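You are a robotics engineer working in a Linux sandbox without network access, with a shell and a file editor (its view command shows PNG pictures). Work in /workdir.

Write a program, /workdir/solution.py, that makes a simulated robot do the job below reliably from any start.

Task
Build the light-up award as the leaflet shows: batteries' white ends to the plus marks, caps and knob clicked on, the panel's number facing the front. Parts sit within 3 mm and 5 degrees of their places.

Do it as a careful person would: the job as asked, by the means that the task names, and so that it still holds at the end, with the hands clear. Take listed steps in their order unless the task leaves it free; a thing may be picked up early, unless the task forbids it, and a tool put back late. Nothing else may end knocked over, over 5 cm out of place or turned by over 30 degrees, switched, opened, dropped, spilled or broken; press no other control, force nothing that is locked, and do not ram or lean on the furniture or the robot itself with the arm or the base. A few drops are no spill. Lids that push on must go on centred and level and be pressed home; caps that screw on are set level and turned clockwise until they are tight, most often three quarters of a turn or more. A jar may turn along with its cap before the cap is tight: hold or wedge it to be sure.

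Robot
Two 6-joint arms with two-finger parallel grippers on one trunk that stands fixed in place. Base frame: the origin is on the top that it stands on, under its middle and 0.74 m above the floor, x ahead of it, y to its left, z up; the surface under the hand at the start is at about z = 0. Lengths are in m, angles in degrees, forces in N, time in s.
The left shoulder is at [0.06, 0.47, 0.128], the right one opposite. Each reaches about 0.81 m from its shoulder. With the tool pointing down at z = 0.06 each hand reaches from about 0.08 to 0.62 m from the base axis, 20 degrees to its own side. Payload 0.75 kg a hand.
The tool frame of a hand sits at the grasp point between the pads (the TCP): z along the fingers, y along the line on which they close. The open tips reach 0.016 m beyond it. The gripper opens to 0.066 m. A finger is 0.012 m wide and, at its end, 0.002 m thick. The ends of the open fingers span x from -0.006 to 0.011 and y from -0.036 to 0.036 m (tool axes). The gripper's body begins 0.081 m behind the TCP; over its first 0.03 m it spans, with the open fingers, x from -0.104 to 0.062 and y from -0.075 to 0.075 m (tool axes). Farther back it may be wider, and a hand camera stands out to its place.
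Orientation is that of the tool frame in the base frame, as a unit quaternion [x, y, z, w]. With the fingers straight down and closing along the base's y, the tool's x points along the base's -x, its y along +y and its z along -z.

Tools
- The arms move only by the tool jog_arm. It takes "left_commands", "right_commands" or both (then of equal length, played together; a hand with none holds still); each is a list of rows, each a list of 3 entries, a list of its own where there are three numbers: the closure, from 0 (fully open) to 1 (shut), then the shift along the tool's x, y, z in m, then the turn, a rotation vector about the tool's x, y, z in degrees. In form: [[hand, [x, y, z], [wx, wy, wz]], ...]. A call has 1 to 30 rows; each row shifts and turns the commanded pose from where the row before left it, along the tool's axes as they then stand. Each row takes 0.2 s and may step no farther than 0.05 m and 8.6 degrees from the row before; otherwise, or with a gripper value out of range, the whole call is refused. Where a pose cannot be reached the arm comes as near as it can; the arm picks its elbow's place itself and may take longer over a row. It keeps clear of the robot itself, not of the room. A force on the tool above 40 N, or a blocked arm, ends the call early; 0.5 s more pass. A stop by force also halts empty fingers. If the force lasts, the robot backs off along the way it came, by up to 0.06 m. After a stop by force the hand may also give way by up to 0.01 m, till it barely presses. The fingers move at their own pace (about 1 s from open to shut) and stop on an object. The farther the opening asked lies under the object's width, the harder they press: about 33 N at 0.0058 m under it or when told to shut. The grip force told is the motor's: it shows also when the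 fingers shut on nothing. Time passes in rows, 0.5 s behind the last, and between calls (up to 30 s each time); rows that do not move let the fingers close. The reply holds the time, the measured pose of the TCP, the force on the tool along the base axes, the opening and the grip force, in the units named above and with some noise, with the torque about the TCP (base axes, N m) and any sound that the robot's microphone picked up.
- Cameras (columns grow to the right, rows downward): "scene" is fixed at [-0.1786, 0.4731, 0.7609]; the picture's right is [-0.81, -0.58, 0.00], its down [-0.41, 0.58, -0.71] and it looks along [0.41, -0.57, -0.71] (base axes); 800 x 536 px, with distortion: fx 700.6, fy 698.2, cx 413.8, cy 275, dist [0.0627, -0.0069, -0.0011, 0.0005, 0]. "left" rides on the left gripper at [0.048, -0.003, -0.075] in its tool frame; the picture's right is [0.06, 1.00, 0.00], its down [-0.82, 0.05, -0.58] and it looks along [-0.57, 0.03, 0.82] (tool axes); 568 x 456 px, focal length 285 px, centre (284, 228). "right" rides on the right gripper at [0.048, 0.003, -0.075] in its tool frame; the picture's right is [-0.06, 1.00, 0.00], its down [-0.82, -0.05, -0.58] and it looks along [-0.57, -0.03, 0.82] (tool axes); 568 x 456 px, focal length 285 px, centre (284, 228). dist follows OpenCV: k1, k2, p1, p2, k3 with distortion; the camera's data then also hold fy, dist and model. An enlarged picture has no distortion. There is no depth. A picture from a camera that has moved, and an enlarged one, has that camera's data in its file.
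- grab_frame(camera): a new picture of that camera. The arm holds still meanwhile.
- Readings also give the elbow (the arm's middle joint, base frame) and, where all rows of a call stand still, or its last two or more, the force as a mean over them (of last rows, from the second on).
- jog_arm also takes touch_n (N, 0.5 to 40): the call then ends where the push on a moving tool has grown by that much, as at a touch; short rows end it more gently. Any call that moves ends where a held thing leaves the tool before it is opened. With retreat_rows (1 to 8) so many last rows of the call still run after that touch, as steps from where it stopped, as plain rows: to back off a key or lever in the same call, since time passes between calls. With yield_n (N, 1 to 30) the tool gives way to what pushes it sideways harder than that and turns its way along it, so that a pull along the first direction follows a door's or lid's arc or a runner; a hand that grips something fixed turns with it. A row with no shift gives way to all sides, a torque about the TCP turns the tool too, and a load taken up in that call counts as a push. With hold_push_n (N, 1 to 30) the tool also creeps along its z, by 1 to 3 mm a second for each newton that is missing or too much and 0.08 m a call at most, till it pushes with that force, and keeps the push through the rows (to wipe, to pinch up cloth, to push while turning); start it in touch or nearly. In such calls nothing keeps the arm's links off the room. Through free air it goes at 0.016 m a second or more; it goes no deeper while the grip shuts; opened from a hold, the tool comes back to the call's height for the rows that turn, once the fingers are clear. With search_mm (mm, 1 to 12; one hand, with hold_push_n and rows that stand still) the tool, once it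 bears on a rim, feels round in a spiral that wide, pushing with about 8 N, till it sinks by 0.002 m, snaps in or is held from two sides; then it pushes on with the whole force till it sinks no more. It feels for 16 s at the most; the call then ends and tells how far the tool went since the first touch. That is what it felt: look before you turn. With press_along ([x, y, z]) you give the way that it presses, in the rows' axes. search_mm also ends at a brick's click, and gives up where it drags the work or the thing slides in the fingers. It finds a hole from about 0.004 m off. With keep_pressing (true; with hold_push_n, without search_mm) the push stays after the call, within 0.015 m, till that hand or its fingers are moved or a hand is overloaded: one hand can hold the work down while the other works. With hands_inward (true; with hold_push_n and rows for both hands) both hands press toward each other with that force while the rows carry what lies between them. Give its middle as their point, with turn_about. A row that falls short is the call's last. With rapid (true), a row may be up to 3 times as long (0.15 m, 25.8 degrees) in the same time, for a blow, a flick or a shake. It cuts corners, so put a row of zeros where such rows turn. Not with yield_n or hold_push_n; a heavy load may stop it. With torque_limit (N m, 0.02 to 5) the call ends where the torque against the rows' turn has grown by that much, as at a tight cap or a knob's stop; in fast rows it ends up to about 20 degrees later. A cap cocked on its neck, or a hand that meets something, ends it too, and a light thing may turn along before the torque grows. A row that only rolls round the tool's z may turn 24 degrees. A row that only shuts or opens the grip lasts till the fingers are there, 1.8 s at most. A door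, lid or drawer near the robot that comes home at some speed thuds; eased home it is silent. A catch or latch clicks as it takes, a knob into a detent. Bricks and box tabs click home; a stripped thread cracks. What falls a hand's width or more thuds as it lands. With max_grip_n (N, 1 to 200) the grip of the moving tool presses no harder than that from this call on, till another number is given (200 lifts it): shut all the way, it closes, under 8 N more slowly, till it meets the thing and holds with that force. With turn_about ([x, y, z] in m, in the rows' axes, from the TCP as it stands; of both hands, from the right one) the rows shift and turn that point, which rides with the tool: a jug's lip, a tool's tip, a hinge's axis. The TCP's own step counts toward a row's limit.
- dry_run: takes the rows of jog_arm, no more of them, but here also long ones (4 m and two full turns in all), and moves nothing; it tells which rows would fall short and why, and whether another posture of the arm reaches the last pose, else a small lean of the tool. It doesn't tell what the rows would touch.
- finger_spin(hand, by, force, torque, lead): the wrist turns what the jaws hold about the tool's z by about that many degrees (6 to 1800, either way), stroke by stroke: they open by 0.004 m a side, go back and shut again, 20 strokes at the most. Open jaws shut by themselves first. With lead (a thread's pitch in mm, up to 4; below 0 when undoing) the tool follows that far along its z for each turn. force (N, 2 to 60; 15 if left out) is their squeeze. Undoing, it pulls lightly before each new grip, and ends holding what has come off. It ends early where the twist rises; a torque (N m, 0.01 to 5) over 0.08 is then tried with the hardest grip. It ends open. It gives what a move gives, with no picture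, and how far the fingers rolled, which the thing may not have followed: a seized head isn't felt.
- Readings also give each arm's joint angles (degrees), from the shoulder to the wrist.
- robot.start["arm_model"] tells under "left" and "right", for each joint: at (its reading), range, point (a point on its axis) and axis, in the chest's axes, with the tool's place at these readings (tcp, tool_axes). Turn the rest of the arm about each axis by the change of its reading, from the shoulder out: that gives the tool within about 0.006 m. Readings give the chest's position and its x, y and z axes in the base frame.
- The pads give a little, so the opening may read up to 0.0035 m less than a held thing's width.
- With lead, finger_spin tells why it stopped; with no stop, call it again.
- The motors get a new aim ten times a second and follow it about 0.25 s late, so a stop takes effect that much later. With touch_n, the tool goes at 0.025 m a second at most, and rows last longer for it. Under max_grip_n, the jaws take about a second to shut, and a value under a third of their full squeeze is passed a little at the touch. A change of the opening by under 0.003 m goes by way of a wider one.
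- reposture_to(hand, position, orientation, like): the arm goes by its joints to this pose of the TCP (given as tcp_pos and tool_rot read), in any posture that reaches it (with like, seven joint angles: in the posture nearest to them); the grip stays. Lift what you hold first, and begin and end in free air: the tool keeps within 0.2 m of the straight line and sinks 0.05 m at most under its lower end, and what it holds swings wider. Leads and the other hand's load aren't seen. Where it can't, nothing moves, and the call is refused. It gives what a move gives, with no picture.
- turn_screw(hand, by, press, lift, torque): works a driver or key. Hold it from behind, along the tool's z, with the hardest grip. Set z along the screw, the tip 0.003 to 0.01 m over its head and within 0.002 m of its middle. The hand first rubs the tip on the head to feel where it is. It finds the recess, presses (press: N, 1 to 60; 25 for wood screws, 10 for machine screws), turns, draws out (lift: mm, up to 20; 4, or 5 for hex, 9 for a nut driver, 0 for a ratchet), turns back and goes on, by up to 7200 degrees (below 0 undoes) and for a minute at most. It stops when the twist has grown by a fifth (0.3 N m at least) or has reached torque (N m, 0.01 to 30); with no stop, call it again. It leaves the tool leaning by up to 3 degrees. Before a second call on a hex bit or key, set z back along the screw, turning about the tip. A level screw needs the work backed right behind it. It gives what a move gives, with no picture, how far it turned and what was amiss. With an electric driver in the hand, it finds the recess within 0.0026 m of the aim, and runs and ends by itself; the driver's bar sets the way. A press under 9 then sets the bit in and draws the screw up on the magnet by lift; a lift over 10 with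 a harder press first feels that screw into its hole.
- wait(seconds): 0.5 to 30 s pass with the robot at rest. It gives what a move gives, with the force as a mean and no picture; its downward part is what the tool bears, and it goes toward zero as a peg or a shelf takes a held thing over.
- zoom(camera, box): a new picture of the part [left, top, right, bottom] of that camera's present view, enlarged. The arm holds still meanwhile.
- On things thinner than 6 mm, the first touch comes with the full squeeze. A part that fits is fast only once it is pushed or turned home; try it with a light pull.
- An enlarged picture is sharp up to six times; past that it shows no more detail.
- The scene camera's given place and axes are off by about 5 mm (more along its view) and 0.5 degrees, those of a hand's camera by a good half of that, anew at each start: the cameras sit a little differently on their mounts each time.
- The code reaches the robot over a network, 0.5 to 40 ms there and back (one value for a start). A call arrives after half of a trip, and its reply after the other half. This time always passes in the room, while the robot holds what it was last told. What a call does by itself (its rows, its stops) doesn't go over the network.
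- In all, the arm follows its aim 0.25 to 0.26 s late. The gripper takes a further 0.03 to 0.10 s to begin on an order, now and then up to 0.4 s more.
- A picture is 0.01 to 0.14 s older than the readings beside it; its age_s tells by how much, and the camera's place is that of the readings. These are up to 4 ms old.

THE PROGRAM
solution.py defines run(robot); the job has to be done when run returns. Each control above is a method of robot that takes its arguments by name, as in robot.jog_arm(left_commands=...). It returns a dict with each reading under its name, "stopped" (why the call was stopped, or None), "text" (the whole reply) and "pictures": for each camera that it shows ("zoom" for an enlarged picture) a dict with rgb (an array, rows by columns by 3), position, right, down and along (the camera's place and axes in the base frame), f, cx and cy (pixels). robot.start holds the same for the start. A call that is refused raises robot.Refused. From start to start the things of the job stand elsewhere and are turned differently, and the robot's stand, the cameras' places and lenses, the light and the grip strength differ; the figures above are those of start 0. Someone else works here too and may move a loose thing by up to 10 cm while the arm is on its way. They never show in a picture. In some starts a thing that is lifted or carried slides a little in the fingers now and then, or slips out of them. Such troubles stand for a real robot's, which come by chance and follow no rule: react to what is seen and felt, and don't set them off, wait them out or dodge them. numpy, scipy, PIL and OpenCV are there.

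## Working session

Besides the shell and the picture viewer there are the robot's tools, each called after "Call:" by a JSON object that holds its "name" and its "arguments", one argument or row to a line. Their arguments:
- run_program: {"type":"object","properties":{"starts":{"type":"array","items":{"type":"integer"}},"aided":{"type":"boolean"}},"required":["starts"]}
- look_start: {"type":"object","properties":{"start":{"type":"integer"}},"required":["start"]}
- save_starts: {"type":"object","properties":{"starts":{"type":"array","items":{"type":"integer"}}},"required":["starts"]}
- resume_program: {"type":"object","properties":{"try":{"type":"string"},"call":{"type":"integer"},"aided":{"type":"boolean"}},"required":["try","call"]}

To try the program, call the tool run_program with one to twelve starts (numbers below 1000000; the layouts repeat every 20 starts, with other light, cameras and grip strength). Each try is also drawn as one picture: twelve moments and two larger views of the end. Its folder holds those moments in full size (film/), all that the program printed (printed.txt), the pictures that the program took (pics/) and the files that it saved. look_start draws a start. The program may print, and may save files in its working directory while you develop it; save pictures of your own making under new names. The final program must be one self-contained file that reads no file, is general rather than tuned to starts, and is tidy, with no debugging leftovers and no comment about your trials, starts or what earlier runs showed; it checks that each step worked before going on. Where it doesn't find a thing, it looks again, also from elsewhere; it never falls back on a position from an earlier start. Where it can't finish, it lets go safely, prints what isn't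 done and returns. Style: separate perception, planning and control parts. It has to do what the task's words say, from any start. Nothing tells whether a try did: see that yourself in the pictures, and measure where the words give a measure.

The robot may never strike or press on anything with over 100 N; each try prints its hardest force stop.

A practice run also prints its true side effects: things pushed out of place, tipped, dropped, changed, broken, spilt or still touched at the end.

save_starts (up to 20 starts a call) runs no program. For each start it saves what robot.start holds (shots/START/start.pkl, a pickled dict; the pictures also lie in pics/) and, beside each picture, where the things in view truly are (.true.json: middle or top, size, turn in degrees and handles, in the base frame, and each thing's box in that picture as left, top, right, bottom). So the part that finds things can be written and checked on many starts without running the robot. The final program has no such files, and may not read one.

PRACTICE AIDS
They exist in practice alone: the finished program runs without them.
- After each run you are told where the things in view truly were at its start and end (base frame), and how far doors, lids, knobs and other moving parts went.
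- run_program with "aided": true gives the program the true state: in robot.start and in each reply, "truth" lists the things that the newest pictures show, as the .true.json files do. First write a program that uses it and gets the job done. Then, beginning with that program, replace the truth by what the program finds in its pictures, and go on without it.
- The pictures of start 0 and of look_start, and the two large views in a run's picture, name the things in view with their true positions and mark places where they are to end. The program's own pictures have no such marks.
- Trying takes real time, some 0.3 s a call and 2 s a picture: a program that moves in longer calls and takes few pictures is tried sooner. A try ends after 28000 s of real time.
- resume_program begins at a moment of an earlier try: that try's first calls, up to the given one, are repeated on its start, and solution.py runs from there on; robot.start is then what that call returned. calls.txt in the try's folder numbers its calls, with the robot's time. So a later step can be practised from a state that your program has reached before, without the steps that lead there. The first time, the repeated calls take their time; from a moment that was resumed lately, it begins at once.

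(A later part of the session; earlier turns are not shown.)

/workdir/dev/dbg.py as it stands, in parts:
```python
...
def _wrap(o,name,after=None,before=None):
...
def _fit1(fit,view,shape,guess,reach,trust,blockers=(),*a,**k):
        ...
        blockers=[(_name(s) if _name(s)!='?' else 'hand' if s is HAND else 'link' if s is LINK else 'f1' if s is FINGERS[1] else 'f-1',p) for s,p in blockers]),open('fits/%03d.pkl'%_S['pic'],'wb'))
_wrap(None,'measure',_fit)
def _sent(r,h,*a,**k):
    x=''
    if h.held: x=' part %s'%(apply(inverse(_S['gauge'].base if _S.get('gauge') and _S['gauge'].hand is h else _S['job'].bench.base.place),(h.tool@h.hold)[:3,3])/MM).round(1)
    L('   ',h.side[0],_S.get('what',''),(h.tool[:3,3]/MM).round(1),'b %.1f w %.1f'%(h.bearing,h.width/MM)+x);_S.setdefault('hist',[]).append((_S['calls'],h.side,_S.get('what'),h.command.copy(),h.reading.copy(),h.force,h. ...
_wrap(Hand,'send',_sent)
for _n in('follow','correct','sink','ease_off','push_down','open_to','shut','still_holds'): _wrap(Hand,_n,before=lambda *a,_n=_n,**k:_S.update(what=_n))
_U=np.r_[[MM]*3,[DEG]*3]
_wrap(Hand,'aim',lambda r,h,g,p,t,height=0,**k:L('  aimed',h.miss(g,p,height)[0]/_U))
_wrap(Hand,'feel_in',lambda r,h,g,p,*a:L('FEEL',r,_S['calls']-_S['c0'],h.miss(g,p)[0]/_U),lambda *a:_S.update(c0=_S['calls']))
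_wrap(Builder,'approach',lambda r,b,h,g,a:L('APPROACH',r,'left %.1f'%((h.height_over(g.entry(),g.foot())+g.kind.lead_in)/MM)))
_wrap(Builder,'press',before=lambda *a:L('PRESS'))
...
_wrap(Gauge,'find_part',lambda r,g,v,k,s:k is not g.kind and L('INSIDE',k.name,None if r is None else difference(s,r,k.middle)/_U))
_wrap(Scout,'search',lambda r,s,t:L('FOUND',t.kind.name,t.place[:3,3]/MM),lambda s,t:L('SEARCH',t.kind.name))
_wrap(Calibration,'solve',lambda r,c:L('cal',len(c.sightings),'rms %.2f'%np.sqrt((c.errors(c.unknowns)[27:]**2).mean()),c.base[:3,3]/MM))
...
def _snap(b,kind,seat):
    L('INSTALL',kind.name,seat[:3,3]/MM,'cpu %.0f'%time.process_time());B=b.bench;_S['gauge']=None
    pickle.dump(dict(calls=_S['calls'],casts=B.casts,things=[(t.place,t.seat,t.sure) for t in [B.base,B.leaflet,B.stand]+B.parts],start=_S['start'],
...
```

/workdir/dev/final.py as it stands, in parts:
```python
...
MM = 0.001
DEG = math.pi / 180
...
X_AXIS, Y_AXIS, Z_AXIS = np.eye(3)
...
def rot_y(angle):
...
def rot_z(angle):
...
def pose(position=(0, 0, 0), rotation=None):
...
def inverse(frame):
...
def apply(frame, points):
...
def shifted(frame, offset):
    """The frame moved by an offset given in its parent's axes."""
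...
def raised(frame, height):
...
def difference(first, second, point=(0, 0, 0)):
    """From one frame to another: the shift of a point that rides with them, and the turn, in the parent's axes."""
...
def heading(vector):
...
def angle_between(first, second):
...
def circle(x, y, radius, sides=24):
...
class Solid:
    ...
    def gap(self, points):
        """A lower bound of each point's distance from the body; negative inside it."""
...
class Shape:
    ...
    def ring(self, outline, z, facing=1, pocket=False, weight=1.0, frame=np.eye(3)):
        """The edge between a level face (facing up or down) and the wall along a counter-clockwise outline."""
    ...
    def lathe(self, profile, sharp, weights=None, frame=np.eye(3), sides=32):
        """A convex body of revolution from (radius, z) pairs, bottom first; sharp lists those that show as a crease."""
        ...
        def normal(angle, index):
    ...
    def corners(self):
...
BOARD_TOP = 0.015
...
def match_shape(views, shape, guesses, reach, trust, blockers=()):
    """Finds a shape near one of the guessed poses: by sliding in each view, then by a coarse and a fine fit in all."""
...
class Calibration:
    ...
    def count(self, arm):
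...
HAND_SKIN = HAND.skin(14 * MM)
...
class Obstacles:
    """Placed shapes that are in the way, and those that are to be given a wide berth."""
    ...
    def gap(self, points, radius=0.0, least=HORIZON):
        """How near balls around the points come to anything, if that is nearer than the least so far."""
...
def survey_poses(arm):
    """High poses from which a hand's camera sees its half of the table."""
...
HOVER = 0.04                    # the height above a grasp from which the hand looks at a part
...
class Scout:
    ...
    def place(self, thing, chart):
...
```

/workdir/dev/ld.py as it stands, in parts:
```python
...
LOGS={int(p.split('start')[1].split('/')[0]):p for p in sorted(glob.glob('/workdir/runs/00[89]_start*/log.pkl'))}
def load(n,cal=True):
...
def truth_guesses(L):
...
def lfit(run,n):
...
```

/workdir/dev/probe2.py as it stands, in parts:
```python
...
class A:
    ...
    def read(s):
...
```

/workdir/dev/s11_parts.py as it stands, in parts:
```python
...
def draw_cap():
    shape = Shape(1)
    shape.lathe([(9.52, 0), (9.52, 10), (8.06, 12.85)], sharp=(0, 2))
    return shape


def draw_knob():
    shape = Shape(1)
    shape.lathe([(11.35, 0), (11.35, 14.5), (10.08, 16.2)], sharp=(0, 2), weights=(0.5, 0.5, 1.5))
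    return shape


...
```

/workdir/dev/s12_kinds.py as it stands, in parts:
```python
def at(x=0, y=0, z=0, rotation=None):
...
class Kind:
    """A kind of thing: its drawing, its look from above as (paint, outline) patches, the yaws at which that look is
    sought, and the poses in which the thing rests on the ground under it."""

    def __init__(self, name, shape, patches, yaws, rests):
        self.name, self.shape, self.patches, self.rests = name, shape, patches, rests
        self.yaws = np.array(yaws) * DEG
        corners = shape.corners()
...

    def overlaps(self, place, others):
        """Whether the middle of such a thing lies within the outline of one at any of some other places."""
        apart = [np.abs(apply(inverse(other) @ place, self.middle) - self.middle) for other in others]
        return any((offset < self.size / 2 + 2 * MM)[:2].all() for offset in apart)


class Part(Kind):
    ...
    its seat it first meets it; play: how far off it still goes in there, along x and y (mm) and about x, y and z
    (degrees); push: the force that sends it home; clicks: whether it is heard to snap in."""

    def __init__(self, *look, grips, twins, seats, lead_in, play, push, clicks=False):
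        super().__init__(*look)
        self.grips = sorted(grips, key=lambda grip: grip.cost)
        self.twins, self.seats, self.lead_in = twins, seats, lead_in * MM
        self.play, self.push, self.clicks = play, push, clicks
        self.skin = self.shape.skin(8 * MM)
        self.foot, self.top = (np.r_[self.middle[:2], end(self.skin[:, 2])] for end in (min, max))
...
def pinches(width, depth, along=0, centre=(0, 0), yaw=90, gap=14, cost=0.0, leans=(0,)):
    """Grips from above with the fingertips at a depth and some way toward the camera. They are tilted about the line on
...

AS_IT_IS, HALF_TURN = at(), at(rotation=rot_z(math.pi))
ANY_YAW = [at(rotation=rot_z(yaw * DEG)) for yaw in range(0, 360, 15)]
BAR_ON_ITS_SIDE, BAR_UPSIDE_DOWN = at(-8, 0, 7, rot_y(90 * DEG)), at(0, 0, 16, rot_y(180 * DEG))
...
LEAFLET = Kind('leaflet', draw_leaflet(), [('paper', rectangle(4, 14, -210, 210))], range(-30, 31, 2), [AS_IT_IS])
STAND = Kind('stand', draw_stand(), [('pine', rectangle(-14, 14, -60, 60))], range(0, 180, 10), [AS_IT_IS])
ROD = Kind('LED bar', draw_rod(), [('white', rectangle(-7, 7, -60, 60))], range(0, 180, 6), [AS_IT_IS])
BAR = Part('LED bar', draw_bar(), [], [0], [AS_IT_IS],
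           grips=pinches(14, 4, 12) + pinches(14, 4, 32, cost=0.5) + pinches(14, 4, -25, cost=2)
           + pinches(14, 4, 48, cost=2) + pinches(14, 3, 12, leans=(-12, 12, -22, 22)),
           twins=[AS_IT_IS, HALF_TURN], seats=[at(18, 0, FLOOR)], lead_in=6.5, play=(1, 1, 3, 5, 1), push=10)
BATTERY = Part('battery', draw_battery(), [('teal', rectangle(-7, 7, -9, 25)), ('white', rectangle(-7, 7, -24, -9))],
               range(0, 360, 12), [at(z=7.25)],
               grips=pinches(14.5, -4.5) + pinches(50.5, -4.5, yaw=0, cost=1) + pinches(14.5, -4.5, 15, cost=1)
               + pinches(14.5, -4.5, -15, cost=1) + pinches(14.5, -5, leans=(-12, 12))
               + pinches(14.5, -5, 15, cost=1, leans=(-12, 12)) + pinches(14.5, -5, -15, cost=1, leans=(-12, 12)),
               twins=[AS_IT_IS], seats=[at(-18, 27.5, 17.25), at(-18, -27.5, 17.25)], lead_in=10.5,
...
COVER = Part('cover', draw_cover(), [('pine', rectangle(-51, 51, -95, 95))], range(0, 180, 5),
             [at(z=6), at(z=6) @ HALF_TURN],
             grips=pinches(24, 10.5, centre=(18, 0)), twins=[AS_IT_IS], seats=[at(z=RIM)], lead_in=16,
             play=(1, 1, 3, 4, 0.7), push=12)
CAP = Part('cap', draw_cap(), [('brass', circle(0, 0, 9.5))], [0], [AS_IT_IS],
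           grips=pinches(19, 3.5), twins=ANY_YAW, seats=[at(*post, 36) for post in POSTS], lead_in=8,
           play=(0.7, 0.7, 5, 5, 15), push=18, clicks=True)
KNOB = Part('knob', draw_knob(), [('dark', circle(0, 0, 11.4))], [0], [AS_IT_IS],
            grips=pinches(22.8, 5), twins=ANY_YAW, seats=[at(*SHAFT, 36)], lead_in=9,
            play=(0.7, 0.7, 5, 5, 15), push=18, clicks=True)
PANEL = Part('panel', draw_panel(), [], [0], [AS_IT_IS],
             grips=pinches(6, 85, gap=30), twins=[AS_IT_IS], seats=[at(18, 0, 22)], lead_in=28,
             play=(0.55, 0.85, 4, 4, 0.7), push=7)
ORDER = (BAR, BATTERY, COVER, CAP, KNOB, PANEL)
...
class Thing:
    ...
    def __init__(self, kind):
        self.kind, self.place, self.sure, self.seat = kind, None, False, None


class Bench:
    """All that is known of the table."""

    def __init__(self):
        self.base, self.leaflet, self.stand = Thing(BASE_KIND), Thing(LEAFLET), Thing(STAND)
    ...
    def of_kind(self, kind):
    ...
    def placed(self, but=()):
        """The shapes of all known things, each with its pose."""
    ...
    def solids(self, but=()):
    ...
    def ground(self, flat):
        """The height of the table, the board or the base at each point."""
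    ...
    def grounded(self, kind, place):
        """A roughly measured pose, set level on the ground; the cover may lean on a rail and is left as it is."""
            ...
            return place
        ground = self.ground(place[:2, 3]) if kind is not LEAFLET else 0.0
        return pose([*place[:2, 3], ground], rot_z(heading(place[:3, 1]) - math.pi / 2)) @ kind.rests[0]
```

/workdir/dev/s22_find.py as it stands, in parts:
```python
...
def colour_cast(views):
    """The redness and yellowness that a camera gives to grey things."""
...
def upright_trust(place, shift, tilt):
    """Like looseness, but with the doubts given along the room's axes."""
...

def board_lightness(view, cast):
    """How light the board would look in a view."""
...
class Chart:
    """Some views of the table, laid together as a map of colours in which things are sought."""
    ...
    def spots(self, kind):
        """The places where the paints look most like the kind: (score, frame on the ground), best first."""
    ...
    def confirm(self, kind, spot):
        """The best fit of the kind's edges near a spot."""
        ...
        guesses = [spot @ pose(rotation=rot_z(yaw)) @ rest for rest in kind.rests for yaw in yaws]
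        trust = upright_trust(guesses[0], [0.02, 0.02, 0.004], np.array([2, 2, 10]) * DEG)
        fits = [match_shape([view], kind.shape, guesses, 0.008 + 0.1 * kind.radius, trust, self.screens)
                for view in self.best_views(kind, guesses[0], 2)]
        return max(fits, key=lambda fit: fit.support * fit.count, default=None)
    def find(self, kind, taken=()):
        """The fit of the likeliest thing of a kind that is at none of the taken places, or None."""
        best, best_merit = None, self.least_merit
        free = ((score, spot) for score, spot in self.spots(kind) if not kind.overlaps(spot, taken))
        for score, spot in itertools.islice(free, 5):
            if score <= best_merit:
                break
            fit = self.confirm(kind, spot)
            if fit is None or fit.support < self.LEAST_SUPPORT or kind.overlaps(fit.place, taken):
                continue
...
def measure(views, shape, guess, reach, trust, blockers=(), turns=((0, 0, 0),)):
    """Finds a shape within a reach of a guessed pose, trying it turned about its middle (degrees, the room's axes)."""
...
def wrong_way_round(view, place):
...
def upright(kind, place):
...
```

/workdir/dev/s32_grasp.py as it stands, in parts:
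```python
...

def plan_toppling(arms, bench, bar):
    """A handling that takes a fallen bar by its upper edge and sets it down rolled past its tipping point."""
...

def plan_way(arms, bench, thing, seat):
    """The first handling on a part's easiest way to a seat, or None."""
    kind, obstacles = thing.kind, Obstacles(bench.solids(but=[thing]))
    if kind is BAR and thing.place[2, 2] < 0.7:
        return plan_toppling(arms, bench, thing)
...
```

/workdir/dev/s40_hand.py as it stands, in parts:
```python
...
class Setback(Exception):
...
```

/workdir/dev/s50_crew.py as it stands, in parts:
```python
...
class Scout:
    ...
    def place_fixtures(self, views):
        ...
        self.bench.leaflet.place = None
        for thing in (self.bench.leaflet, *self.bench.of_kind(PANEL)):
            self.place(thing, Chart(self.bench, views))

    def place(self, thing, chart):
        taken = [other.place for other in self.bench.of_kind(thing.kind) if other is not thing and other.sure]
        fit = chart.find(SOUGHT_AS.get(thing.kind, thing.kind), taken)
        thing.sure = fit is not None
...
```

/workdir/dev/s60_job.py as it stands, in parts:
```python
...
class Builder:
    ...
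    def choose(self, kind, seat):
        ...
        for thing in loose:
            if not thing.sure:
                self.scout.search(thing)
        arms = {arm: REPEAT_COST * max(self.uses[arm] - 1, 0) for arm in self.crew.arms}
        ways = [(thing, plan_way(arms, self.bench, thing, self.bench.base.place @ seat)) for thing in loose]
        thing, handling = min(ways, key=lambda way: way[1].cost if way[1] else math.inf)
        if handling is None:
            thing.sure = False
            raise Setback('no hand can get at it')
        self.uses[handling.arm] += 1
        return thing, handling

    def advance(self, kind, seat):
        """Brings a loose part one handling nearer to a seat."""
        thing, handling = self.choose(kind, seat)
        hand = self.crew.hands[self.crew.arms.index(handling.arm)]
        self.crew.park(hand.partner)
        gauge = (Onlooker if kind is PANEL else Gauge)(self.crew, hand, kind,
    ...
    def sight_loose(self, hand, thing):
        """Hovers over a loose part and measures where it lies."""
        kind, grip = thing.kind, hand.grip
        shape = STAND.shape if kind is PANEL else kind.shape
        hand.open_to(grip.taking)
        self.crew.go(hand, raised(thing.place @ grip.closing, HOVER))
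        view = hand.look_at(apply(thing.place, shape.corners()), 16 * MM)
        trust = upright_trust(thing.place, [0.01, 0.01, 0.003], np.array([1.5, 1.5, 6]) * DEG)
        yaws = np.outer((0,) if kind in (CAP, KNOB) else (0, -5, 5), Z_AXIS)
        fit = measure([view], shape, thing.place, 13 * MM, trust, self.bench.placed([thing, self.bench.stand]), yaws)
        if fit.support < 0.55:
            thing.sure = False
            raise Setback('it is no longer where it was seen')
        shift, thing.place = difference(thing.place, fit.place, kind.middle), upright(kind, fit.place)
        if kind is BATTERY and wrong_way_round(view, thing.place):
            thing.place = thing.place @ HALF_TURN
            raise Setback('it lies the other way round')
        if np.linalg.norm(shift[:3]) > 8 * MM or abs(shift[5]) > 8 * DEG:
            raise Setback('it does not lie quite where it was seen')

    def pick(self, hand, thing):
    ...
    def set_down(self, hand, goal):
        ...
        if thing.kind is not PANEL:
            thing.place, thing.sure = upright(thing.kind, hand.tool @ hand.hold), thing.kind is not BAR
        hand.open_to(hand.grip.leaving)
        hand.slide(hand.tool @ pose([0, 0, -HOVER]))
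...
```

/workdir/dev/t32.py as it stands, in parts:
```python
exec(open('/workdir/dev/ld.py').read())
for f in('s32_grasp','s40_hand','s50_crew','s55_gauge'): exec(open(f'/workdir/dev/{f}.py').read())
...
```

```bash
cd /workdir/dev; mkdir -p old3; cp s??_*.py dbg.py old3/; cd ../runs; grep -l "left the tool\|leaves the tool\|STOPPED" 0[12][0-9]_*/log.txt 03*/log.txt 2>/dev/null | wc -l; for f in 0[12][0-9]_*/log.txt 03*/log.txt; do awk -v f=$f '/INSTALL/{k=$3" "$4} /STOPPED/{print f, k, substr($0,1,110)}' $f; done | grep -v "force\|blocked" | head -40
```

```text
6
024_start126/log.txt cap [18. [327] STOPPED stopped in row 8 (right hand): the held thing left the tool; the commanded pose is now the measu
025_start150/log.txt cap [ [316] STOPPED stopped in row 15 (right hand): the held thing left the tool; the commanded pose is now the meas
032_start162/log.txt LED bar [98] STOPPED stopped in row 8 (left hand): the held thing left the tool; the commanded pose is now the measure
032_start162/log.txt LED bar [123] STOPPED stopped in row 1 (left hand): the held thing left the tool; the commanded pose is now the measur
032_start162/log.txt LED bar [150] STOPPED stopped in row 9 (left hand): the held thing left the tool; the commanded pose is now the measur
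032_start165/log.txt battery [-18. [174] STOPPED stopped in row 9 (left hand): the held thing left the tool; the commanded pose is now the measur
034_start182/log.txt cap [18. [323] STOPPED stopped in row 9 (right hand): the held thing left the tool; the commanded pose is now the measu
```

```bash
cd /workdir/dev; cat s25_cal.py; cat lg.sh; cat ok.py
```

```text
# ======================================================================================================================
# Perception: calibrating the arms on the base
# ======================================================================================================================

class HandView(View):
    """A picture of a hand's camera, with the joint readings from which its pose follows."""

    def __init__(self, picture, arm, reading, opening):
        super().__init__(picture['rgb'], None, picture['f'], np.array([picture['cx'], picture['cy']]) - PIXEL_MIDDLE,
                         source=arm.side)
        self.arm, self.reading, self.opening = arm, reading, opening
        self.repose()

    def repose(self):
        self.tool = self.arm.tool(self.reading + self.arm.offsets)
        self.camera = self.tool @ self.arm.mount
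        self.riders, self.valid = [], np.ones_like(self.valid)
        self.add_riders(fingers_at(inverse(self.arm.mount), self.opening))


def whitener(information, shift, tilt):
    """Scales a pose error to standard deviations, given a fit's information and a floor of doubt."""
    return np.linalg.cholesky(np.linalg.inv(np.linalg.inv(information) + np.linalg.inv(looseness(shift, tilt)))).T


def sight_fingers(views):
    """The camera's pose on the tool as the open fingers show it, and the whitener of its error."""
    both = Shape()
    both.edges = np.vstack([finger.edges + np.r_[place[:3, 3], np.zeros(11)]
                            for finger, place in fingers_at(np.eye(4), views[0].opening)])
    mount = views[0].arm.mount
    plain = [View(view.rgb, mount, view.focal, view.centre) for view in views]
    starts = [pose(np.array([x, y, 0]) * MM) for x in (-4, 0, 4) for y in (-4, 0, 4)]
    trust = looseness(4 * MM, 0.4 * DEG)
    best = max((fit_shape(plain[::2], both, start, np.eye(4), trust, reaches=(12, 8, 6, 4, 3)) for start in starts),
               key=lambda fit: fit.support)
    fit = fit_shape(plain, both, best.place, np.eye(4), trust, reaches=(3, 2, 2))
    return inverse(fit.place) @ mount, whitener(fit.information, 0.4 * MM, 0.3 * DEG)


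class Calibration:
    """Solves for both arms' joint offsets and camera mounts, and for the base's place, from sightings of the base."""

    DOUBT = np.r_[[2 * DEG] * 6, [3 * MM] * 3, [0.3 * DEG] * 3]
    BASE_DOUBT = np.array([0.05, 0.05, 10 * DEG])

    def __init__(self, arms, base):
        self.arms, self.given_mounts = arms, [arm.mount.copy() for arm in arms]
        self.first_guess = pose([*base[:2, 3], BOARD_TOP], rot_z(heading(base[:3, 0])))
        self.base = self.first_guess
        self.sightings, self.fingers = [], {}
        self.unknowns = np.zeros(27)

    def sight(self, view, guess):
        """Adds a view, if it shows the base near a guessed pose."""
        if view.share_shown(apply(guess, BASE.edges[:, :3])) < 0.45:
            return
        ray = unit(guess[:3, 3] - view.eye)
        guesses = [pose(guess[:3, 3] + ray * depth, turn(ray * roll * DEG) @ guess[:3, :3])
                   for roll in (0, -3, 3, -6, 6) for depth in (0, -0.012, 0.012)]
        fit = match_shape([view], BASE, guesses, 0.04, looseness(0.03, 6 * DEG))
        if fit.support > 0.72 and fit.count > 300:
            self.sightings.append((self.arms.index(view.arm), view.reading, inverse(view.camera) @ fit.place,
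                                   whitener(fit.information, 0.4 * MM, 0.08 * DEG)))

    def count(self, arm):
        return sum(self.arms[sighting[0]] is arm for sighting in self.sightings)

    def unpack(self, unknowns):
        x, y, yaw = unknowns[24:] * self.BASE_DOUBT
        values = unknowns[:24].reshape(2, 12) * self.DOUBT
        mounts = [stepped(np.eye(4), value[6:]) @ given for value, given in zip(values, self.given_mounts)]
        return values[:, :6], mounts, self.first_guess @ pose([x, y, 0], rot_z(yaw))

    def errors(self, unknowns):
        offsets, mounts, base = self.unpack(unknowns)
        errors = [unknowns]
        for index, reading, seen, scale in self.sightings:
            camera = self.arms[index].tool(reading + offsets[index]) @ mounts[index]
            errors.append(scale @ step_between(camera @ seen, base))
        for arm, (mount, scale) in self.fingers.items():
            errors.append(scale @ step_between(np.eye(4), mount @ inverse(mounts[self.arms.index(arm)])))
        return np.concatenate(errors)

    def solve(self):
        for loss in ('linear', 'cauchy'):
            self.unknowns = least_squares(self.errors, self.unknowns, loss=loss, f_scale=3, max_nfev=6).x
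        offsets, mounts, self.base = self.unpack(self.unknowns)
        for arm, offset, mount in zip(self.arms, offsets, mounts):
            arm.offsets, arm.mount = offset, mount
#!/bin/bash
# lg.sh run [from to] : brief log ; with from/to the full one
f=$(ls -d /workdir/runs/$1*/ | head -1)log.txt
if [ -n "$2" ]; then awk -F'[][]' -v a=$2 -v b=$3 '$2>=a && $2<=b' $f | cut -c1-140; else grep -E 'SETBACK|STOPPED|SEARCH|FOUND|PICK|FEEL|APPROACH|CHECK|PRESS|SETDOWN|INSIDE|END|Error|SOUND|File' $f | cut -c1-130; fi
import sys,glob,re,os
for d in sorted(glob.glob('/workdir/runs/%s*/'%sys.argv[1])):
    L=open(d+'log.txt').read()
    print(os.path.basename(d[:-1]),'calls',re.findall(r'END calls (\d+)',L),'feelfail',L.count('FEEL False'),'appfail',L.count('APPROACH False'),'press',L.count('PRESS'),'|',' / '.join(l.strip() for l in open(d+'printed.txt'))[:600])
```

```bash
cd /workdir/dev; python - <<'E'
import re
def sub(f,a,b):
    s=open(f).read();assert s.count(a)==1,(f,a,s.count(a));open(f,'w').write(s.replace(a,b))
sub('s11_parts.py',"""    shape.lathe([(9.52, 0), (9.52, 10), (8.06, 12.85)], sharp=(0, 2))
""","""    shape.lathe([(9.52, 0), (9.52, 10), (8.06, 12.85)], sharp=(0, 2))
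    shape.ring(circle(0, 0, 4.25), 0, facing=-1, pocket=True, weight=2)
""")
sub('s11_parts.py',"""weights=(0.5, 0.5, 1.5))
""","""weights=(0.5, 0.5, 1.5))
    shape.ring(circle(0, 0, 3.3), 0, facing=-1, pocket=True)
""")
sub('s12_kinds.py','''    (degrees); push: the force that sends it home; clicks: whether it is heard to snap in."""

    def __init__(self, *look, grips, twins, seats, lead_in, play, push, clicks=False):
''','''    (degrees); push: the force that sends it home; clicks: whether it is heard to snap in; falls: the ways in which it
    may lie wrongly."""

    def __init__(self, *look, grips, twins, seats, lead_in, play, push, clicks=False, falls=()):
''')
sub('s12_kinds.py',"""        self.play, self.push, self.clicks = play, push, clicks
""","""        self.play, self.push, self.clicks, self.falls = play, push, clicks, falls
""")
sub('s12_kinds.py','''AS_IT_IS, HALF_TURN = at(), at(rotation=rot_z(math.pi))
''','''class Fall:
    """A wrong way to lie: the part's pose on the ground, the roll about y (degrees) that takes it past its tipping
    point toward upright, and the grips for that, which are given in the ground's frame."""

    def __init__(self, rest, roll, grips):
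        self.rest, self.tipped = rest, at(rotation=rot_y(-roll * DEG)) @ rest
        self.grips = [grip._replace(closing=inverse(rest) @ grip.closing, holding=inverse(rest) @ grip.holding)
                      for grip in sorted(grips, key=lambda grip: grip.cost)]


def bar_fall(rest, width, height):
    """The bar is taken by its upper edge, and rolled as far as the gripper's body stays clear of the board."""
    grips = pinches(width, height - 10, 10, gap=10, leans=(-22, 22))
    for along in (10, 30, -25, 48):
        grips += pinches(width, height - 6, along, gap=10, cost=(along / 40) ** 2)
    return Fall(rest, 56, grips)


def round_falls(radius, height):
    """A round part on its side or on its top is turned about the line on which the jaws close."""
    return [Fall(at(-height / 2, 0, radius, rot_y(90 * DEG)), 62, pinches(2 * radius, radius - 6, yaw=0, gap=10)),
            Fall(at(0, 0, height, rot_y(180 * DEG)), 80, pinches(2 * radius, height / 2 - 4, yaw=0, gap=10))]


AS_IT_IS, HALF_TURN = at(), at(rotation=rot_z(math.pi))
''')
sub('s12_kinds.py',"""lead_in=6.5, play=(1, 1, 3, 5, 1), push=10)
""","""lead_in=6.5, play=(1, 1, 3, 5, 1), push=10,
           falls=[bar_fall(BAR_ON_ITS_SIDE, 16, 14), bar_fall(BAR_UPSIDE_DOWN, 14, 16)])
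""")
sub('s12_kinds.py',"""           play=(0.7, 0.7, 5, 5, 15), push=18, clicks=True)
KNOB""","""           play=(0.7, 0.7, 5, 5, 15), push=18, clicks=True, falls=round_falls(9.5, 12.9))
KNOB""")
sub('s12_kinds.py',"""            play=(0.7, 0.7, 5, 5, 15), push=18, clicks=True)
PANEL""","""            play=(0.7, 0.7, 5, 5, 15), push=18, clicks=True, falls=round_falls(11.4, 16.2))
PANEL""")
s=open('s32_grasp.py').read()
a=s.index('def plan_toppling');b=s.index('def plan_way')
s=s[:a]+'''def plan_toppling(arms, bench, thing):
    """A handling that takes a fallen part and sets it down rolled past its tipping point."""
    kind = thing.kind
    fall = max(kind.falls, key=lambda fall: fall.rest[2, :3] @ thing.place[2, :3])
    tipped = raised(fall.tipped, 4 * MM - apply(fall.tipped, kind.skin)[:, 2].min())
    return plan_handling(arms, Obstacles(bench.solids(but=[thing])), fall.grips,
                         [thing.place @ twin for twin in kind.twins],
                         [spot @ tipped for spot in free_spots(bench, thing, 160)], bound=30.0)


'''+s[b:]
s=s.replace("    if kind is BAR and thing.place[2, 2] < 0.7:","    if kind.falls and thing.place[2, 2] < 0.7:")
s=re.sub(r"TOPPLING_ROLL = .*\n","",s)
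open('s32_grasp.py','w').write(s)
E
cat > t90.py <<'E'
exec(open('t32.py').read().split("if __name__")[0])
rng=np.random.default_rng(int(sys.argv[1]))
for n in range(int(sys.argv[1]),20,2):
    try: crew,b=bench_of(n)
    except IndexError: continue
    print(n,end=': ')
    for k in ORDER[:-1]:
        for i,(t,seat) in enumerate(zip(b.of_kind(k),k.seats)):
            goal=b.base.place@seat
            if t.place is None: continue
            if k in(CAP,KNOB) and i==0:
                p0=t.place;ob=Obstacles(b.solids(but=[t]),above=BOARD_TOP+1*MM)
                for fall in k.falls*2:
                    for _ in range(100):
                        s=rng.uniform(0,1);xy=p0[:2,3]*s+goal[:2,3]*(1-s)+rng.normal(0,.03,2)
                        p=pose([*xy,b.ground(xy)],rot_z(rng.uniform(0,7)))@fall.rest
                        if b.ground(xy)<.02 and (b.ground(xy)==0 or ob.gap(apply(p,k.skin))>.002): break
                    t.place=p;t0=time.time();h=plan_way({a:0 for a in crew.arms},b,t,goal)
                    print(show(h),'>%d'%(angle_between((h.goal@h.grip.holding)[:3,2],-Z_AXIS)/DEG) if h else (xy-b.base.place[:2,3]).round(3),'%.0fs'%(time.time()-t0),end=' | ')
            t.place=goal;t.seat=seat
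    print(flush=True)
E
export OMP_NUM_THREADS=1 OPENBLAS_NUM_THREADS=1; (timeout 550 python t90.py 0 > /tmp/a0 2>&1 & timeout 550 python t90.py 1 > /tmp/a1 2>&1; wait); cat /tmp/a0 /tmp/a1
```

```text
0: *19r0/0.2 >62 0s | *19r20/1.2 >60 2s | *19r0/0.2 >62 0s | *19r28/7.2 >52 5s | *22r0/0.1 >62 0s | *22r10/0.6 >70 1s | *22r0/0.1 >62 0s | *22r10/0.6 >70 1s | 
2: *19r0/0.2 >62 0s | *19r20/1.2 >60 2s | *19r0/0.2 >62 0s | *19r20/1.2 >60 2s | *22r0/0.1 >62 0s | *22r10/0.6 >70 1s | *22r0/0.1 >62 0s | *22r10/0.6 >70 1s | 
4: *19r0/0.2 >62 0s | *19r20/1.2 >60 2s | *19r0/0.2 >62 0s | *19r20/1.2 >60 2s | *22r0/0.1 >62 0s | *22r10/0.6 >70 1s | *22r0/0.1 >62 0s | *22r10/0.6 >70 1s | 
6: *19r0/0.3 >62 0s | *19r20/1.2 >60 1s | *19r0/0.1 >62 0s | *19r20/1.2 >60 1s | *22r0/0.1 >62 0s | *22r10/0.6 >70 1s | *22r0/0.1 >62 0s | *22r10/0.6 >70 1s | 
8: NONE [-0.07  0.04] 1s | *19r20/1.2 >60 2s | NONE [-0.05 -0.12] 1s | *19r20/1.2 >60 2s | *22r0/0.4 >62 0s | *22r10/0.6 >70 1s | *22r0/0.3 >62 0s | *22r10/0.6 >70 1s | 
10: *19r42/7.9 >19 1s | *19r20/1.2 >60 1s | *19r0/0.2 >62 0s | *19r20/1.2 >60 1s | *22r0/0.1 >62 0s | *22r10/0.6 >70 1s | *22r0/0.1 >62 0s | *22r10/0.6 >70 1s | 
12: *19l0/0.2 >62 0s | *19r20/1.2 >60 2s | *19r0/0.2 >62 0s | *19r20/1.2 >60 2s | *22r0/0.2 >62 0s | *22r10/0.7 >70 1s | *22r0/0.2 >62 0s | *22l10/0.7 >70 2s | 
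14: *19r0/0.2 >62 0s | *19r20/1.2 >60 1s | *19r0/0.2 >62 0s | *19r20/1.2 >60 1s | *22r10/0.5 >52 1s | *22r10/0.6 >70 1s | NONE [ 0.02 -0.12] 0s | *22r10/0.6 >70 1s | 
16: *19r0/0.2 >62 0s | *19r20/1.2 >60 1s | *19r0/0.2 >62 0s | *19r20/1.2 >60 1s | *22r0/0.4 >62 0s | *22r10/0.7 >70 1s | *22r0/0.2 >62 0s | *22r10/0.6 >70 1s | 
18: *19r0/2.8 >62 1s | *19r20/1.2 >60 1s | *19r0/0.2 >62 0s | *19r20/1.2 >60 1s | *22r0/0.1 >62 0s | *22r10/0.6 >70 1s | *22r0/0.1 >62 0s | *22r10/0.6 >70 1s | 
1: *19r0/0.2 >62 0s | *19r20/1.2 >60 1s | *19r0/0.2 >62 0s | *19r20/1.2 >60 1s | *22r0/0.1 >62 0s | *22r10/0.6 >70 1s | *22r0/0.1 >62 0s | *22r10/0.6 >70 1s | 
3: *19l0/0.3 >62 0s | *19r20/1.2 >60 2s | *19r0/0.1 >62 1s | *19r20/2.2 >60 3s | NONE [-0.07 -0.09] 1s | *22r10/0.6 >70 1s | *22r0/0.2 >62 0s | *22r10/0.6 >70 1s | 
5: *19r0/0.2 >62 0s | *19r20/1.2 >60 3s | *19r0/0.2 >62 0s | *19r20/1.2 >60 1s | *22r0/0.1 >62 0s | *22r10/0.6 >70 1s | *22r0/0.1 >62 0s | *22r10/0.6 >70 1s | 
7: *19r0/0.2 >62 0s | *19r20/1.2 >60 1s | *19r0/10.3 >62 1s | *19r20/1.2 >60 1s | *22r0/0.6 >62 0s | *22r10/0.6 >70 1s | NONE [-0.01 -0.12] 1s | *22r10/0.6 >70 1s | 
9: *19l0/0.2 >62 0s | *19r20/1.2 >60 2s | *19r10/0.4 >52 0s | *19l20/1.2 >60 3s | *22r0/0.1 >62 0s | *22r10/0.6 >70 1s | *22r10/0.7 >52 1s | *22r10/0.6 >70 1s | 
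11: *19r0/1.1 >62 1s | *19r20/1.2 >60 1s | *19r0/0.1 >62 0s | *19r20/1.2 >60 1s | *22r20/1.6 >41 1s | *22r10/0.6 >70 1s | *22r0/0.1 >62 0s | *22r10/0.6 >70 1s | 
13: *19l0/0.2 >62 0s | *19r20/1.2 >60 2s | *19l0/0.2 >62 1s | *19r20/1.2 >60 2s | *22r0/0.2 >62 0s | *22r10/0.7 >70 0s | *22r0/0.2 >62 0s | *22r10/0.7 >70 0s | 
15: *19r0/0.2 >62 0s | *19r20/1.2 >60 2s | *19r0/0.2 >62 0s | *19r20/1.2 >60 2s | *22r0/0.2 >62 0s | *22r10/0.6 >70 1s | *22r0/0.1 >62 0s | *22r10/0.6 >70 1s | 
17: *19r0/6.3 >62 1s | *19r20/1.2 >60 1s | *19r0/0.2 >62 0s | *19r20/1.2 >60 1s | *22r0/0.2 >62 0s | *22r10/0.7 >70 1s | *22r0/0.1 >62 0s | *22r10/0.6 >70 1s | 
19: *19r0/0.2 >62 0s | *19r20/1.2 >60 2s | *19r35/3.7 >26 1s | *19r20/1.2 >60 1s | *22r10/0.6 >52 1s | *22r10/0.6 >70 1s | *22r0/0.1 >62 0s | *22r10/0.6 >70 1s | 
```

```bash
cd /workdir/dev; cat > /tmp/t.py <<'E'
exec(open('t32.py').read().split("if __name__")[0])
crew,b=bench_of(2)
t=b.of_kind(KNOB)[0];t.place=t.place@KNOB.falls[1].rest
h=plan_way({a:0 for a in crew.arms},b,t,b.base.place@KNOB.seats[0])
T=h.goal@h.grip.holding;print(h.goal,T,apply(T,HAND_SKIN)[:,2].min(),sep='\n')
E
python /tmp/t.py
```

```text
[[-0.17  0.    0.98  0.14]
 [ 0.    1.    0.   -0.2 ]
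 [-0.98  0.   -0.17  0.03]
 [ 0.    0.    0.    1.  ]]
[[-0.34  0.    0.94  0.13]
 [ 0.    1.    0.   -0.2 ]
 [-0.94  0.   -0.34  0.04]
 [ 0.    0.    0.    1.  ]]
0.006120622795774064
```

```bash
cd /workdir/dev; python - <<'E'
import re
def sub(f,a,b):
    s=open(f).read();assert s.count(a)==1,(f,a,s.count(a));open(f,'w').write(s.replace(a,b))
sub('s12_kinds.py','''        self.grips = [grip._replace(closing=inverse(rest) @ grip.closing, holding=inverse(rest) @ grip.holding)
                      for grip in sorted(grips, key=lambda grip: grip.cost)]
''','''        grips = [grip._replace(closing=inverse(rest) @ grip.closing, holding=inverse(rest) @ grip.holding)
                 for grip in grips]
        slants = [angle_between((self.tipped @ grip.holding)[:3, 2], -Z_AXIS) / DEG for grip in grips]
        self.grips = sorted((grip._replace(cost=grip.cost + (slant / 40) ** 4) for grip, slant in zip(grips, slants)),
                            key=lambda grip: grip.cost)
''')
sub('s12_kinds.py','''    sought, and the poses in which the thing rests on the ground under it."""

    def __init__(self, name, shape, patches, yaws, rests):
        self.name, self.shape, self.patches, self.rests = name, shape, patches, rests
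''','''    sought, the poses in which the thing rests on the ground under it, and the ways in which it may lie wrongly."""

    def __init__(self, name, shape, patches, yaws, rests, falls=()):
        self.name, self.shape, self.patches, self.rests, self.falls = name, shape, patches, rests, falls
        self.lies = rests[:1] + [fall.rest for fall in falls]
''')
sub('s12_kinds.py','''    (degrees); push: the force that sends it home; clicks: whether it is heard to snap in; falls: the ways in which it
    may lie wrongly."""

    def __init__(self, *look, grips, twins, seats, lead_in, play, push, clicks=False, falls=()):
        super().__init__(*look)
''','''    (degrees); push: the force that sends it home; clicks: whether it is heard to snap in."""

    def __init__(self, *look, grips, twins, seats, lead_in, play, push, clicks=False, falls=()):
        super().__init__(*look, falls)
''')
sub('s12_kinds.py',"self.play, self.push, self.clicks, self.falls = play, push, clicks, falls","self.play, self.push, self.clicks = play, push, clicks")
sub('s12_kinds.py','''        ground = self.ground(place[:2, 3]) if kind is not LEAFLET else 0.0
        return pose([*place[:2, 3], ground], rot_z(heading(place[:3, 1]) - math.pi / 2)) @ kind.rests[0]
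''','''        rest = max(kind.lies, key=lambda rest: rest[2, :3] @ place[2, :3])
        flat = (place @ inverse(rest))[:2, 3]
        ground = self.ground(flat) if kind is not LEAFLET else 0.0
        return pose([*flat, ground], rot_z(heading(place[:3, 1]) - math.pi / 2)) @ rest
''')
sub('s22_find.py','''def board_lightness(view, cast):''','''def match_lying(view, kind, guesses, reach, doubts, blockers):
    """Finds a thing on the ground near some guesses; a round part that fits badly is tried in every way to lie."""
    def match(poses):
        return match_shape([view], kind.shape, poses, reach, upright_trust(poses[0], *doubts), blockers)

    fit = match(guesses)
    if kind in (CAP, KNOB) and fit.support < 0.85:
        spot = pose([*apply(guesses[0], kind.middle)[:2], apply(guesses[0], kind.skin)[:, 2].min()])
        other = max((match([spot @ yaw @ rest for yaw in ANY_YAW]) for rest in kind.lies), key=lambda fit: fit.support)
        if other.support > fit.support + 0.08:
            return other
    return fit


def board_lightness(view, cast):''')
sub('s22_find.py','''        trust = upright_trust(guesses[0], [0.02, 0.02, 0.004], np.array([2, 2, 10]) * DEG)
        fits = [match_shape([view], kind.shape, guesses, 0.008 + 0.1 * kind.radius, trust, self.screens)
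''','''        doubts = [0.02, 0.02, 0.004], np.array([2, 2, 10]) * DEG
        fits = [match_lying(view, kind, guesses, 0.008 + 0.1 * kind.radius, doubts, self.screens)
''')
E
cat > t91.py <<'E'
exec(open('/workdir/dev/ld.py').read())
import sys
for n in list(LOGS)[int(sys.argv[1])::2]:
    L,arms,V=load(n);b=Bench();b.base.place=L['base'];G=truth_guesses(L)
    for a in arms: b.casts[a.side]=colour_cast([v for v in V if v.arm is a][:8])
    f=Chart(b,V).find(LEAFLET);b.leaflet.place=b.grounded(LEAFLET,f.place);C=Chart(b,V)
    print(n,end=' ')
    for kind in(STAND,CAP,KNOB):
        tr=[apply(g[0],k.middle) for _,k,g in G if k is (BAR if kind is ROD else kind)];good=[];bad=[0];t0=time.time()
        if not tr: continue
        for s,p in itertools.islice(C.spots(kind),5):
            f=C.confirm(kind,p)
            if f:
                d=min(np.linalg.norm(apply(f.place,kind.middle)[:2]-t[:2]) for t in tr)
                if d<.015: good.append((s*f.support**2,s,f.support,f.place[2,2]))
                elif d>kind.radius*1.5 and f.support>.55: bad.append(s*f.support**2)
        good=sorted(good)[::-1][:len(tr)]
        print(kind.name[-4:],*['%.2f(%.2f,%.2f,up %.0f)'%g for g in good],'' if len(good)==len(tr) else 'MISS','>%.2f %.0fs|'%(max(bad),time.time()-t0),end=' ')
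    print(flush=True)
E
export OMP_NUM_THREADS=1 OPENBLAS_NUM_THREADS=1; (timeout 550 python t91.py 0 > /tmp/a0 2>&1 & timeout 550 python t91.py 1 > /tmp/a1 2>&1; wait); cat /tmp/a0 /tmp/a1
cat > /tmp/t.py <<'E'
exec(open('/workdir/dev/ld.py').read())
for n in (44,45,46,48,75,76):
    d=lfit('034_start182',n);v=d['view'];g=d['guess'];g=pose([*g[:2,3],.015])
    if d['shape']!='cap': continue
    print(n,d['guess'][:3,3],end=' ')
    for rest in CAP.lies:
        P=[g@y@rest for y in ANY_YAW];f=match_shape([v],CAP.shape,P,.013,upright_trust(P[0],[.01,.01,.003],np.array([1.5,1.5,6])*DEG),d['blockers']);print('%.2f'%f.support,f.place[:3,3]/MM,end=' ')
    print()
E
python /tmp/t.py
```

```text
106 tand 0.52(0.65,0.89,up 1)  >0.18 1s| cap 0.50(0.56,0.94,up 1) 0.46(0.58,0.89,up 1)  >0.11 2s| knob 0.69(0.74,0.97,up 1)  >0.39 2s| 
101 tand 0.47(0.63,0.87,up 1)  >0.00 1s| cap 0.40(0.41,0.99,up 1) 0.27(0.46,0.77,up 1)  >0.08 1s| knob 0.55(0.64,0.93,up 1)  >0.39 2s| 
104 tand 0.48(0.56,0.92,up 1)  >0.00 1s| cap 0.46(0.47,0.98,up 1) 0.35(0.47,0.86,up 1)  >0.10 1s| knob 0.47(0.51,0.96,up 1)  >0.12 2s| 
109 tand 0.60(0.68,0.94,up 1)  >0.00 1s| cap 0.56(0.58,0.99,up 1) 0.45(0.46,0.98,up 1)  >0.09 1s| knob 0.60(0.65,0.96,up 1)  >0.17 2s| 
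115 tand 0.47(0.60,0.88,up 1)  >0.00 1s| cap 0.41(0.45,0.96,up 1) 0.39(0.49,0.89,up 1)  >0.11 1s| knob 0.41(0.42,0.99,up 1)  >0.19 2s| 
118 tand 0.53(0.63,0.91,up 1)  >0.00 1s| cap 0.52(0.55,0.97,up 1) 0.37(0.54,0.83,up 1)  >0.10 2s| knob 0.60(0.65,0.96,up 1)  >0.37 2s| 
100 tand 0.47(0.57,0.90,up 1)  >0.00 1s| cap 0.21(0.39,0.74,up 0) 0.21(0.35,0.76,up 1)  >0.09 2s| knob 0.34(0.39,0.93,up 1)  >0.15 3s| 
103 tand 0.43(0.57,0.87,up 1)  >0.00 1s| cap 0.48(0.49,0.99,up 1) 0.43(0.44,0.99,up 1)  >0.09 1s| knob 0.40(0.44,0.95,up 1)  >0.15 2s| 
108 tand 0.55(0.63,0.93,up 1)  >0.00 1s| cap 0.57(0.61,0.97,up 1) 0.48(0.53,0.95,up 1)  >0.12 1s| knob 0.57(0.63,0.95,up 1)  >0.27 2s| 
112 tand 0.48(0.61,0.89,up 1)  >0.14 1s| cap 0.41(0.47,0.93,up 1) 0.38(0.38,1.00,up 1)  >0.12 1s| knob 0.46(0.58,0.90,up 1)  >0.18 2s| 
117 tand 0.40(0.53,0.87,up 1)  >0.11 1s| cap 0.49(0.51,0.98,up 1) 0.36(0.44,0.91,up 1)  >0.10 1s| knob 0.45(0.46,1.00,up 1)  >0.16 2s| 
44 [ 0.19 -0.18  0.01] 0.94 [ 192.14 -180.19   14.86] 0.51 [ 188.78 -178.33   22.48] 0.60 [ 192.3  -180.16   25.08] 
45 [ 0.19 -0.18  0.04] 0.42 [ 180.09 -183.23   18.32] 0.44 [ 177.8  -182.55   28.29] 0.33 [ 189.03 -182.75   33.29] 
46 [ 0.2  -0.2   0.01] 0.59 [ 202.06 -198.36   19.42] 0.49 [ 207.55 -199.18   24.62] 0.88 [ 202.26 -198.36   29.7 ] 
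48 [ 0.2  -0.2   0.05] 0.20 [ 193.78 -199.82   14.47] 0.37 [ 184.74 -200.4    28.67] 0.28 [ 197.52 -199.78   36.87] 
75 [ 0.2  -0.2   0.01] 0.63 [ 200.56 -196.56   19.71] 0.48 [ 199.43 -201.28   22.89] 0.87 [ 200.53 -196.63   30.04] 
76 [ 0.2  -0.2   0.05] 0.34 [ 206.67 -188.46   16.08] 0.41 [ 212.75 -187.9    23.27] 0.39 [ 206.46 -189.01   27.62] 
```

```bash
cd /workdir/dev; python - <<'E'
import re
def sub(f,a,b):
    s=open(f).read();assert s.count(a)==1,(f,a,s.count(a));open(f,'w').write(s.replace(a,b))
sub('s12_kinds.py',"round_falls(9.5, 12.9)","round_falls(9.5, 14)")
sub('s60_job.py','''        kind, grip = thing.kind, hand.grip
        shape = STAND.shape if kind is PANEL else kind.shape
        hand.open_to(grip.taking)
        self.crew.go(hand, raised(thing.place @ grip.closing, HOVER))
        view = hand.look_at(apply(thing.place, shape.corners()), 16 * MM)
        trust = upright_trust(thing.place, [0.01, 0.01, 0.003], np.array([1.5, 1.5, 6]) * DEG)
        yaws = np.outer((0,) if kind in (CAP, KNOB) else (0, -5, 5), Z_AXIS)
        fit = measure([view], shape, thing.place, 13 * MM, trust, self.bench.placed([thing, self.bench.stand]), yaws)
        if fit.support < 0.55:
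            thing.sure = False
            raise Setback('it is no longer where it was seen')
        shift, thing.place = difference(thing.place, fit.place, kind.middle), upright(kind, fit.place)
        if kind is BATTERY and wrong_way_round(view, thing.place):
            thing.place = thing.place @ HALF_TURN
            raise Setback('it lies the other way round')
        if np.linalg.norm(shift[:3]) > 8 * MM or abs(shift[5]) > 8 * DEG:
            raise Setback('it does not lie quite where it was seen')
''','''        kind, last = STAND if thing.kind is PANEL else thing.kind, thing.place
        hand.open_to(hand.grip.taking)
        self.crew.go(hand, raised(last @ hand.grip.closing, HOVER))
        view = hand.look_at(apply(last, kind.shape.corners()), 16 * MM)
        guesses = [pose(last[:3, 3], rot_z(yaw * DEG) @ last[:3, :3])
                   for yaw in ((0,) if kind in (CAP, KNOB) else (0, -5, 5))]
        doubts = [0.01, 0.01, 0.003], np.array([1.5, 1.5, 6]) * DEG
        fit = match_lying(view, kind, guesses, 13 * MM, doubts, self.bench.placed([thing, self.bench.stand]))
        if fit.support < 0.55:
            thing.sure = False
            raise Setback('it is no longer where it was seen')
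        thing.place = upright(kind, fit.place)
        if kind is BATTERY and wrong_way_round(view, thing.place):
            thing.place = thing.place @ HALF_TURN
            raise Setback('it lies the other way round')
        shift = difference(last, thing.place, kind.middle)
        if np.linalg.norm(shift[:3]) > 8 * MM or np.linalg.norm(shift[3:]) > 9 * DEG:
            raise Setback('it does not lie quite as it was seen')
''')
sub('s60_job.py','''            thing.place, thing.sure = upright(thing.kind, hand.tool @ hand.hold), thing.kind is not BAR
''','''            thing.place = upright(thing.kind, hand.tool @ hand.hold)
            thing.sure = thing.kind is not BAR and angle_between(thing.place[:3, 2], Z_AXIS) < 8 * DEG
''')
sub('s60_job.py','''        if handling is None:
            thing.sure = False
            raise Setback''','''        if handling is None:
            self.scout.review()
            raise Setback''')
sub('s50_crew.py','''        for thing in (self.bench.leaflet, *self.bench.of_kind(PANEL)):
''','''        for thing in (self.bench.leaflet, *self.bench.of_kind(COVER), *self.bench.of_kind(PANEL)):
''')
sub('s50_crew.py','''        taken = [other.place for other in self.bench.of_kind(thing.kind) if other is not thing and other.sure]
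''','''        alike = COVER if thing.kind is PANEL else thing.kind        # the cover's plinth looks much like the stand
        taken = [other for other in self.bench.of_kind(alike) if other is not thing and other.sure]
''')
sub('s50_crew.py','''        if not thing.sure:
            views = []
            for hand in self.crew.hands:
                aside = self.chance.uniform([-0.03, -0.04, 0], [0.03, 0.04, 0.03])
                views += self.crew.tour(hand, [shifted(tool, aside) for tool in survey_poses(hand.arm)])
            self.place_parts([thing], Chart(self.bench, views))
        if not thing.sure:
            raise Setback(f'the {thing.kind.name} is not to be seen')
''','''        if not thing.sure:
            self.review()
        if not thing.sure:
            raise Setback(f'the {thing.kind.name} is not to be seen')

    def review(self):
        """Looks all over the table again, from a little elsewhere, and finds all loose parts anew."""
        views = []
        for hand in self.crew.hands:
            aside = self.chance.uniform([-0.03, -0.04, 0], [0.03, 0.04, 0.03])
            views += self.crew.tour(hand, [shifted(tool, aside) for tool in survey_poses(hand.arm)])
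        loose = [thing for thing in self.bench.parts if thing.seat is None]
        for thing in loose:
            thing.sure = False
        self.place_parts(loose, Chart(self.bench, views))
''')
sub('s12_kinds.py','''
    def overlaps(self, place, others):
        """Whether the middle of such a thing lies within the outline of one at any of some other places."""
        apart = [np.abs(apply(inverse(other) @ place, self.middle) - self.middle) for other in others]
        return any((offset < self.size / 2 + 2 * MM)[:2].all() for offset in apart)
''','')
sub('s12_kinds.py','''        self.kind, self.place, self.sure, self.seat = kind, None, False, None
''','''        self.kind, self.place, self.sure, self.seat = kind, None, False, None

    def covers(self, point):
        """Whether a point lies within the thing's outline, as seen from above."""
        level = np.r_[point[:2], apply(self.place, self.kind.middle)[2]]
        return (np.abs(apply(inverse(self.place), level) - self.kind.middle) < self.kind.size / 2 + 2 * MM).all()
''')
sub('s22_find.py','''        """The fit of the likeliest thing of a kind that is at none of the taken places, or None."""
        best, best_merit = None, self.least_merit
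        free = ((score, spot) for score, spot in self.spots(kind) if not kind.overlaps(spot, taken))
        for score, spot in itertools.islice(free, 5):
''','''        """The fit of the likeliest thing of a kind that is none of some things already found, or None."""
        def free(place):
            return not any(thing.covers(apply(place, kind.middle)) for thing in taken)

        best, best_merit = None, self.least_merit
        for score, spot in itertools.islice((option for option in self.spots(kind) if free(option[1])), 5):
''')
sub('s22_find.py',"or kind.overlaps(fit.place, taken):","or not free(fit.place):")
sub('dbg.py',"_wrap(None,'measure',_fit)\n","""_wrap(None,'measure',_fit)
_wrap(None,'match_lying',lambda f,v,k,g,reach,doubts,bl:reach==13*MM and (_fit1(f,v,k.shape,g[0],reach,upright_trust(g[0],*doubts),bl),L('  UP %.2f'%f.place[2,2])))
_ci=Chart.__init__
def _chart(c,bench,views,*a,**k):
    _ci(c,bench,views,*a,**k)
    if _S['calls']!=_S.get('charted') or len(views)>16:
        pickle.dump(dict(views=[(cv2.imencode('.png',v.rgb)[1],v.camera,v.focal,v.centre,v.source,v.tool,v.opening) for v in views],casts=bench.casts,args=(a,k),things=[(t.place,t.seat,t.sure) for t in [bench.base,bench.leaflet,bench.stand]+bench.parts]),open('chart_%d.pkl'%_S['calls'],'wb')) if _S.get('installing') else 0
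    _S['charted']=_S['calls']
Chart.__init__=_chart
_wrap(Scout,'review',before=lambda s:L('REVIEW'))
""")
sub('dbg.py',"B=b.bench;_S['gauge']=None","B=b.bench;_S['gauge']=None;_S['installing']=1")
sub('dbg.py',"L('FOUND',t.kind.name,t.place[:3,3]/MM)","L('FOUND',t.kind.name,t.place[:3,3]/MM,'up %.2f'%t.place[2,2])")
E
sed -i 's/SEARCH|FOUND/SEARCH|REVIEW| UP |FOUND/' lg.sh; ./mk.sh snap=034_start182/snap_325.pkl; ./lg.sh 034_start182 300 365 | grep -v "^\[[0-9]*\]     [lr] " | head -40
```

```text
2376 dev/final.py
[312] FOUND cap [ 192.5  -183.24   15.  ]
[312] PICK cap right final tilt 10 cost 0.6 [ 192.5  -183.24   15.  ]
[315]   fit#44 cap sup 0.95 n 123 d [-0.4  3.  -0.1 -0.4  0.1  0.7] sd [0.04 0.1  0.19]
[317]   aimed [ 0.05  0.88 -0.53  0.71 -0.31  0.17]
[322]   fit#45 cap sup 0.93 n 82 d [-0.3  0.3 -0.1  1.3  0.1  0. ] sd [0.06 0.14 0.18]
[322]   hold [ 4.61 -0.28 20.22] up [-10.2    1.31]
[323] NEWKEY stopped in row 9 (right hand) the held thing left the tool; the commanded pose is now the measured one
[323] STOPPED stopped in row 9 (right hand): the held thing left the tool; the commanded pose is now the measured one
[323] SETBACK the right arm stopped: stopped in row 9 (right hand): the held thing left the tool; the commanded pose is now the measured one
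[325] INSTALL cap [18. 81. 36.] cpu 34
[325] SEARCH cap
[337] FOUND cap [ 202.39 -198.49   15.  ]
[337] PICK cap right final tilt 10 cost 0.6 [ 202.39 -198.49   15.  ]
[341]   fit#46 cap sup 0.58 n 125 d [-0.3  0.1  4.4 -0.2  0.3  1.3] sd [0.06 0.13 0.29]
[343]   aimed [ 1.41 -0.46  0.23  0.23 -0.39 -0.05]
[348]   fit#47 cap sup 0.67 n 83 d [-0.7  0.2 -2.9  0.1 -8.9  0.1] sd [0.08 0.24 0.22]
[349]   fit#48 cap sup 0.74 n 95 d [-0.9  0.1 -0.2  0.1 13.9 -0.2] sd [0.07 0.1  0.24]
[349]   hold [ 4.6  -0.08 20.04] up [3.47 0.19]
[351] SETBACK the right arm finds no free way
[352] SETDOWN
[355]   aimed [ 1.34  1.12  0.92  0.87 -0.53  0.09]
[361] INSTALL cap [18. 81. 36.] cpu 35
[361] PICK cap right final tilt 5 cost 2.1 [ 200.7  -197.45   19.17]
[365]   fit#49 cap sup 0.63 n 121 d [-1.  -0.6 -1.2  0.7 -1.   2.1] sd [0.08 0.2  0.4 ]
```

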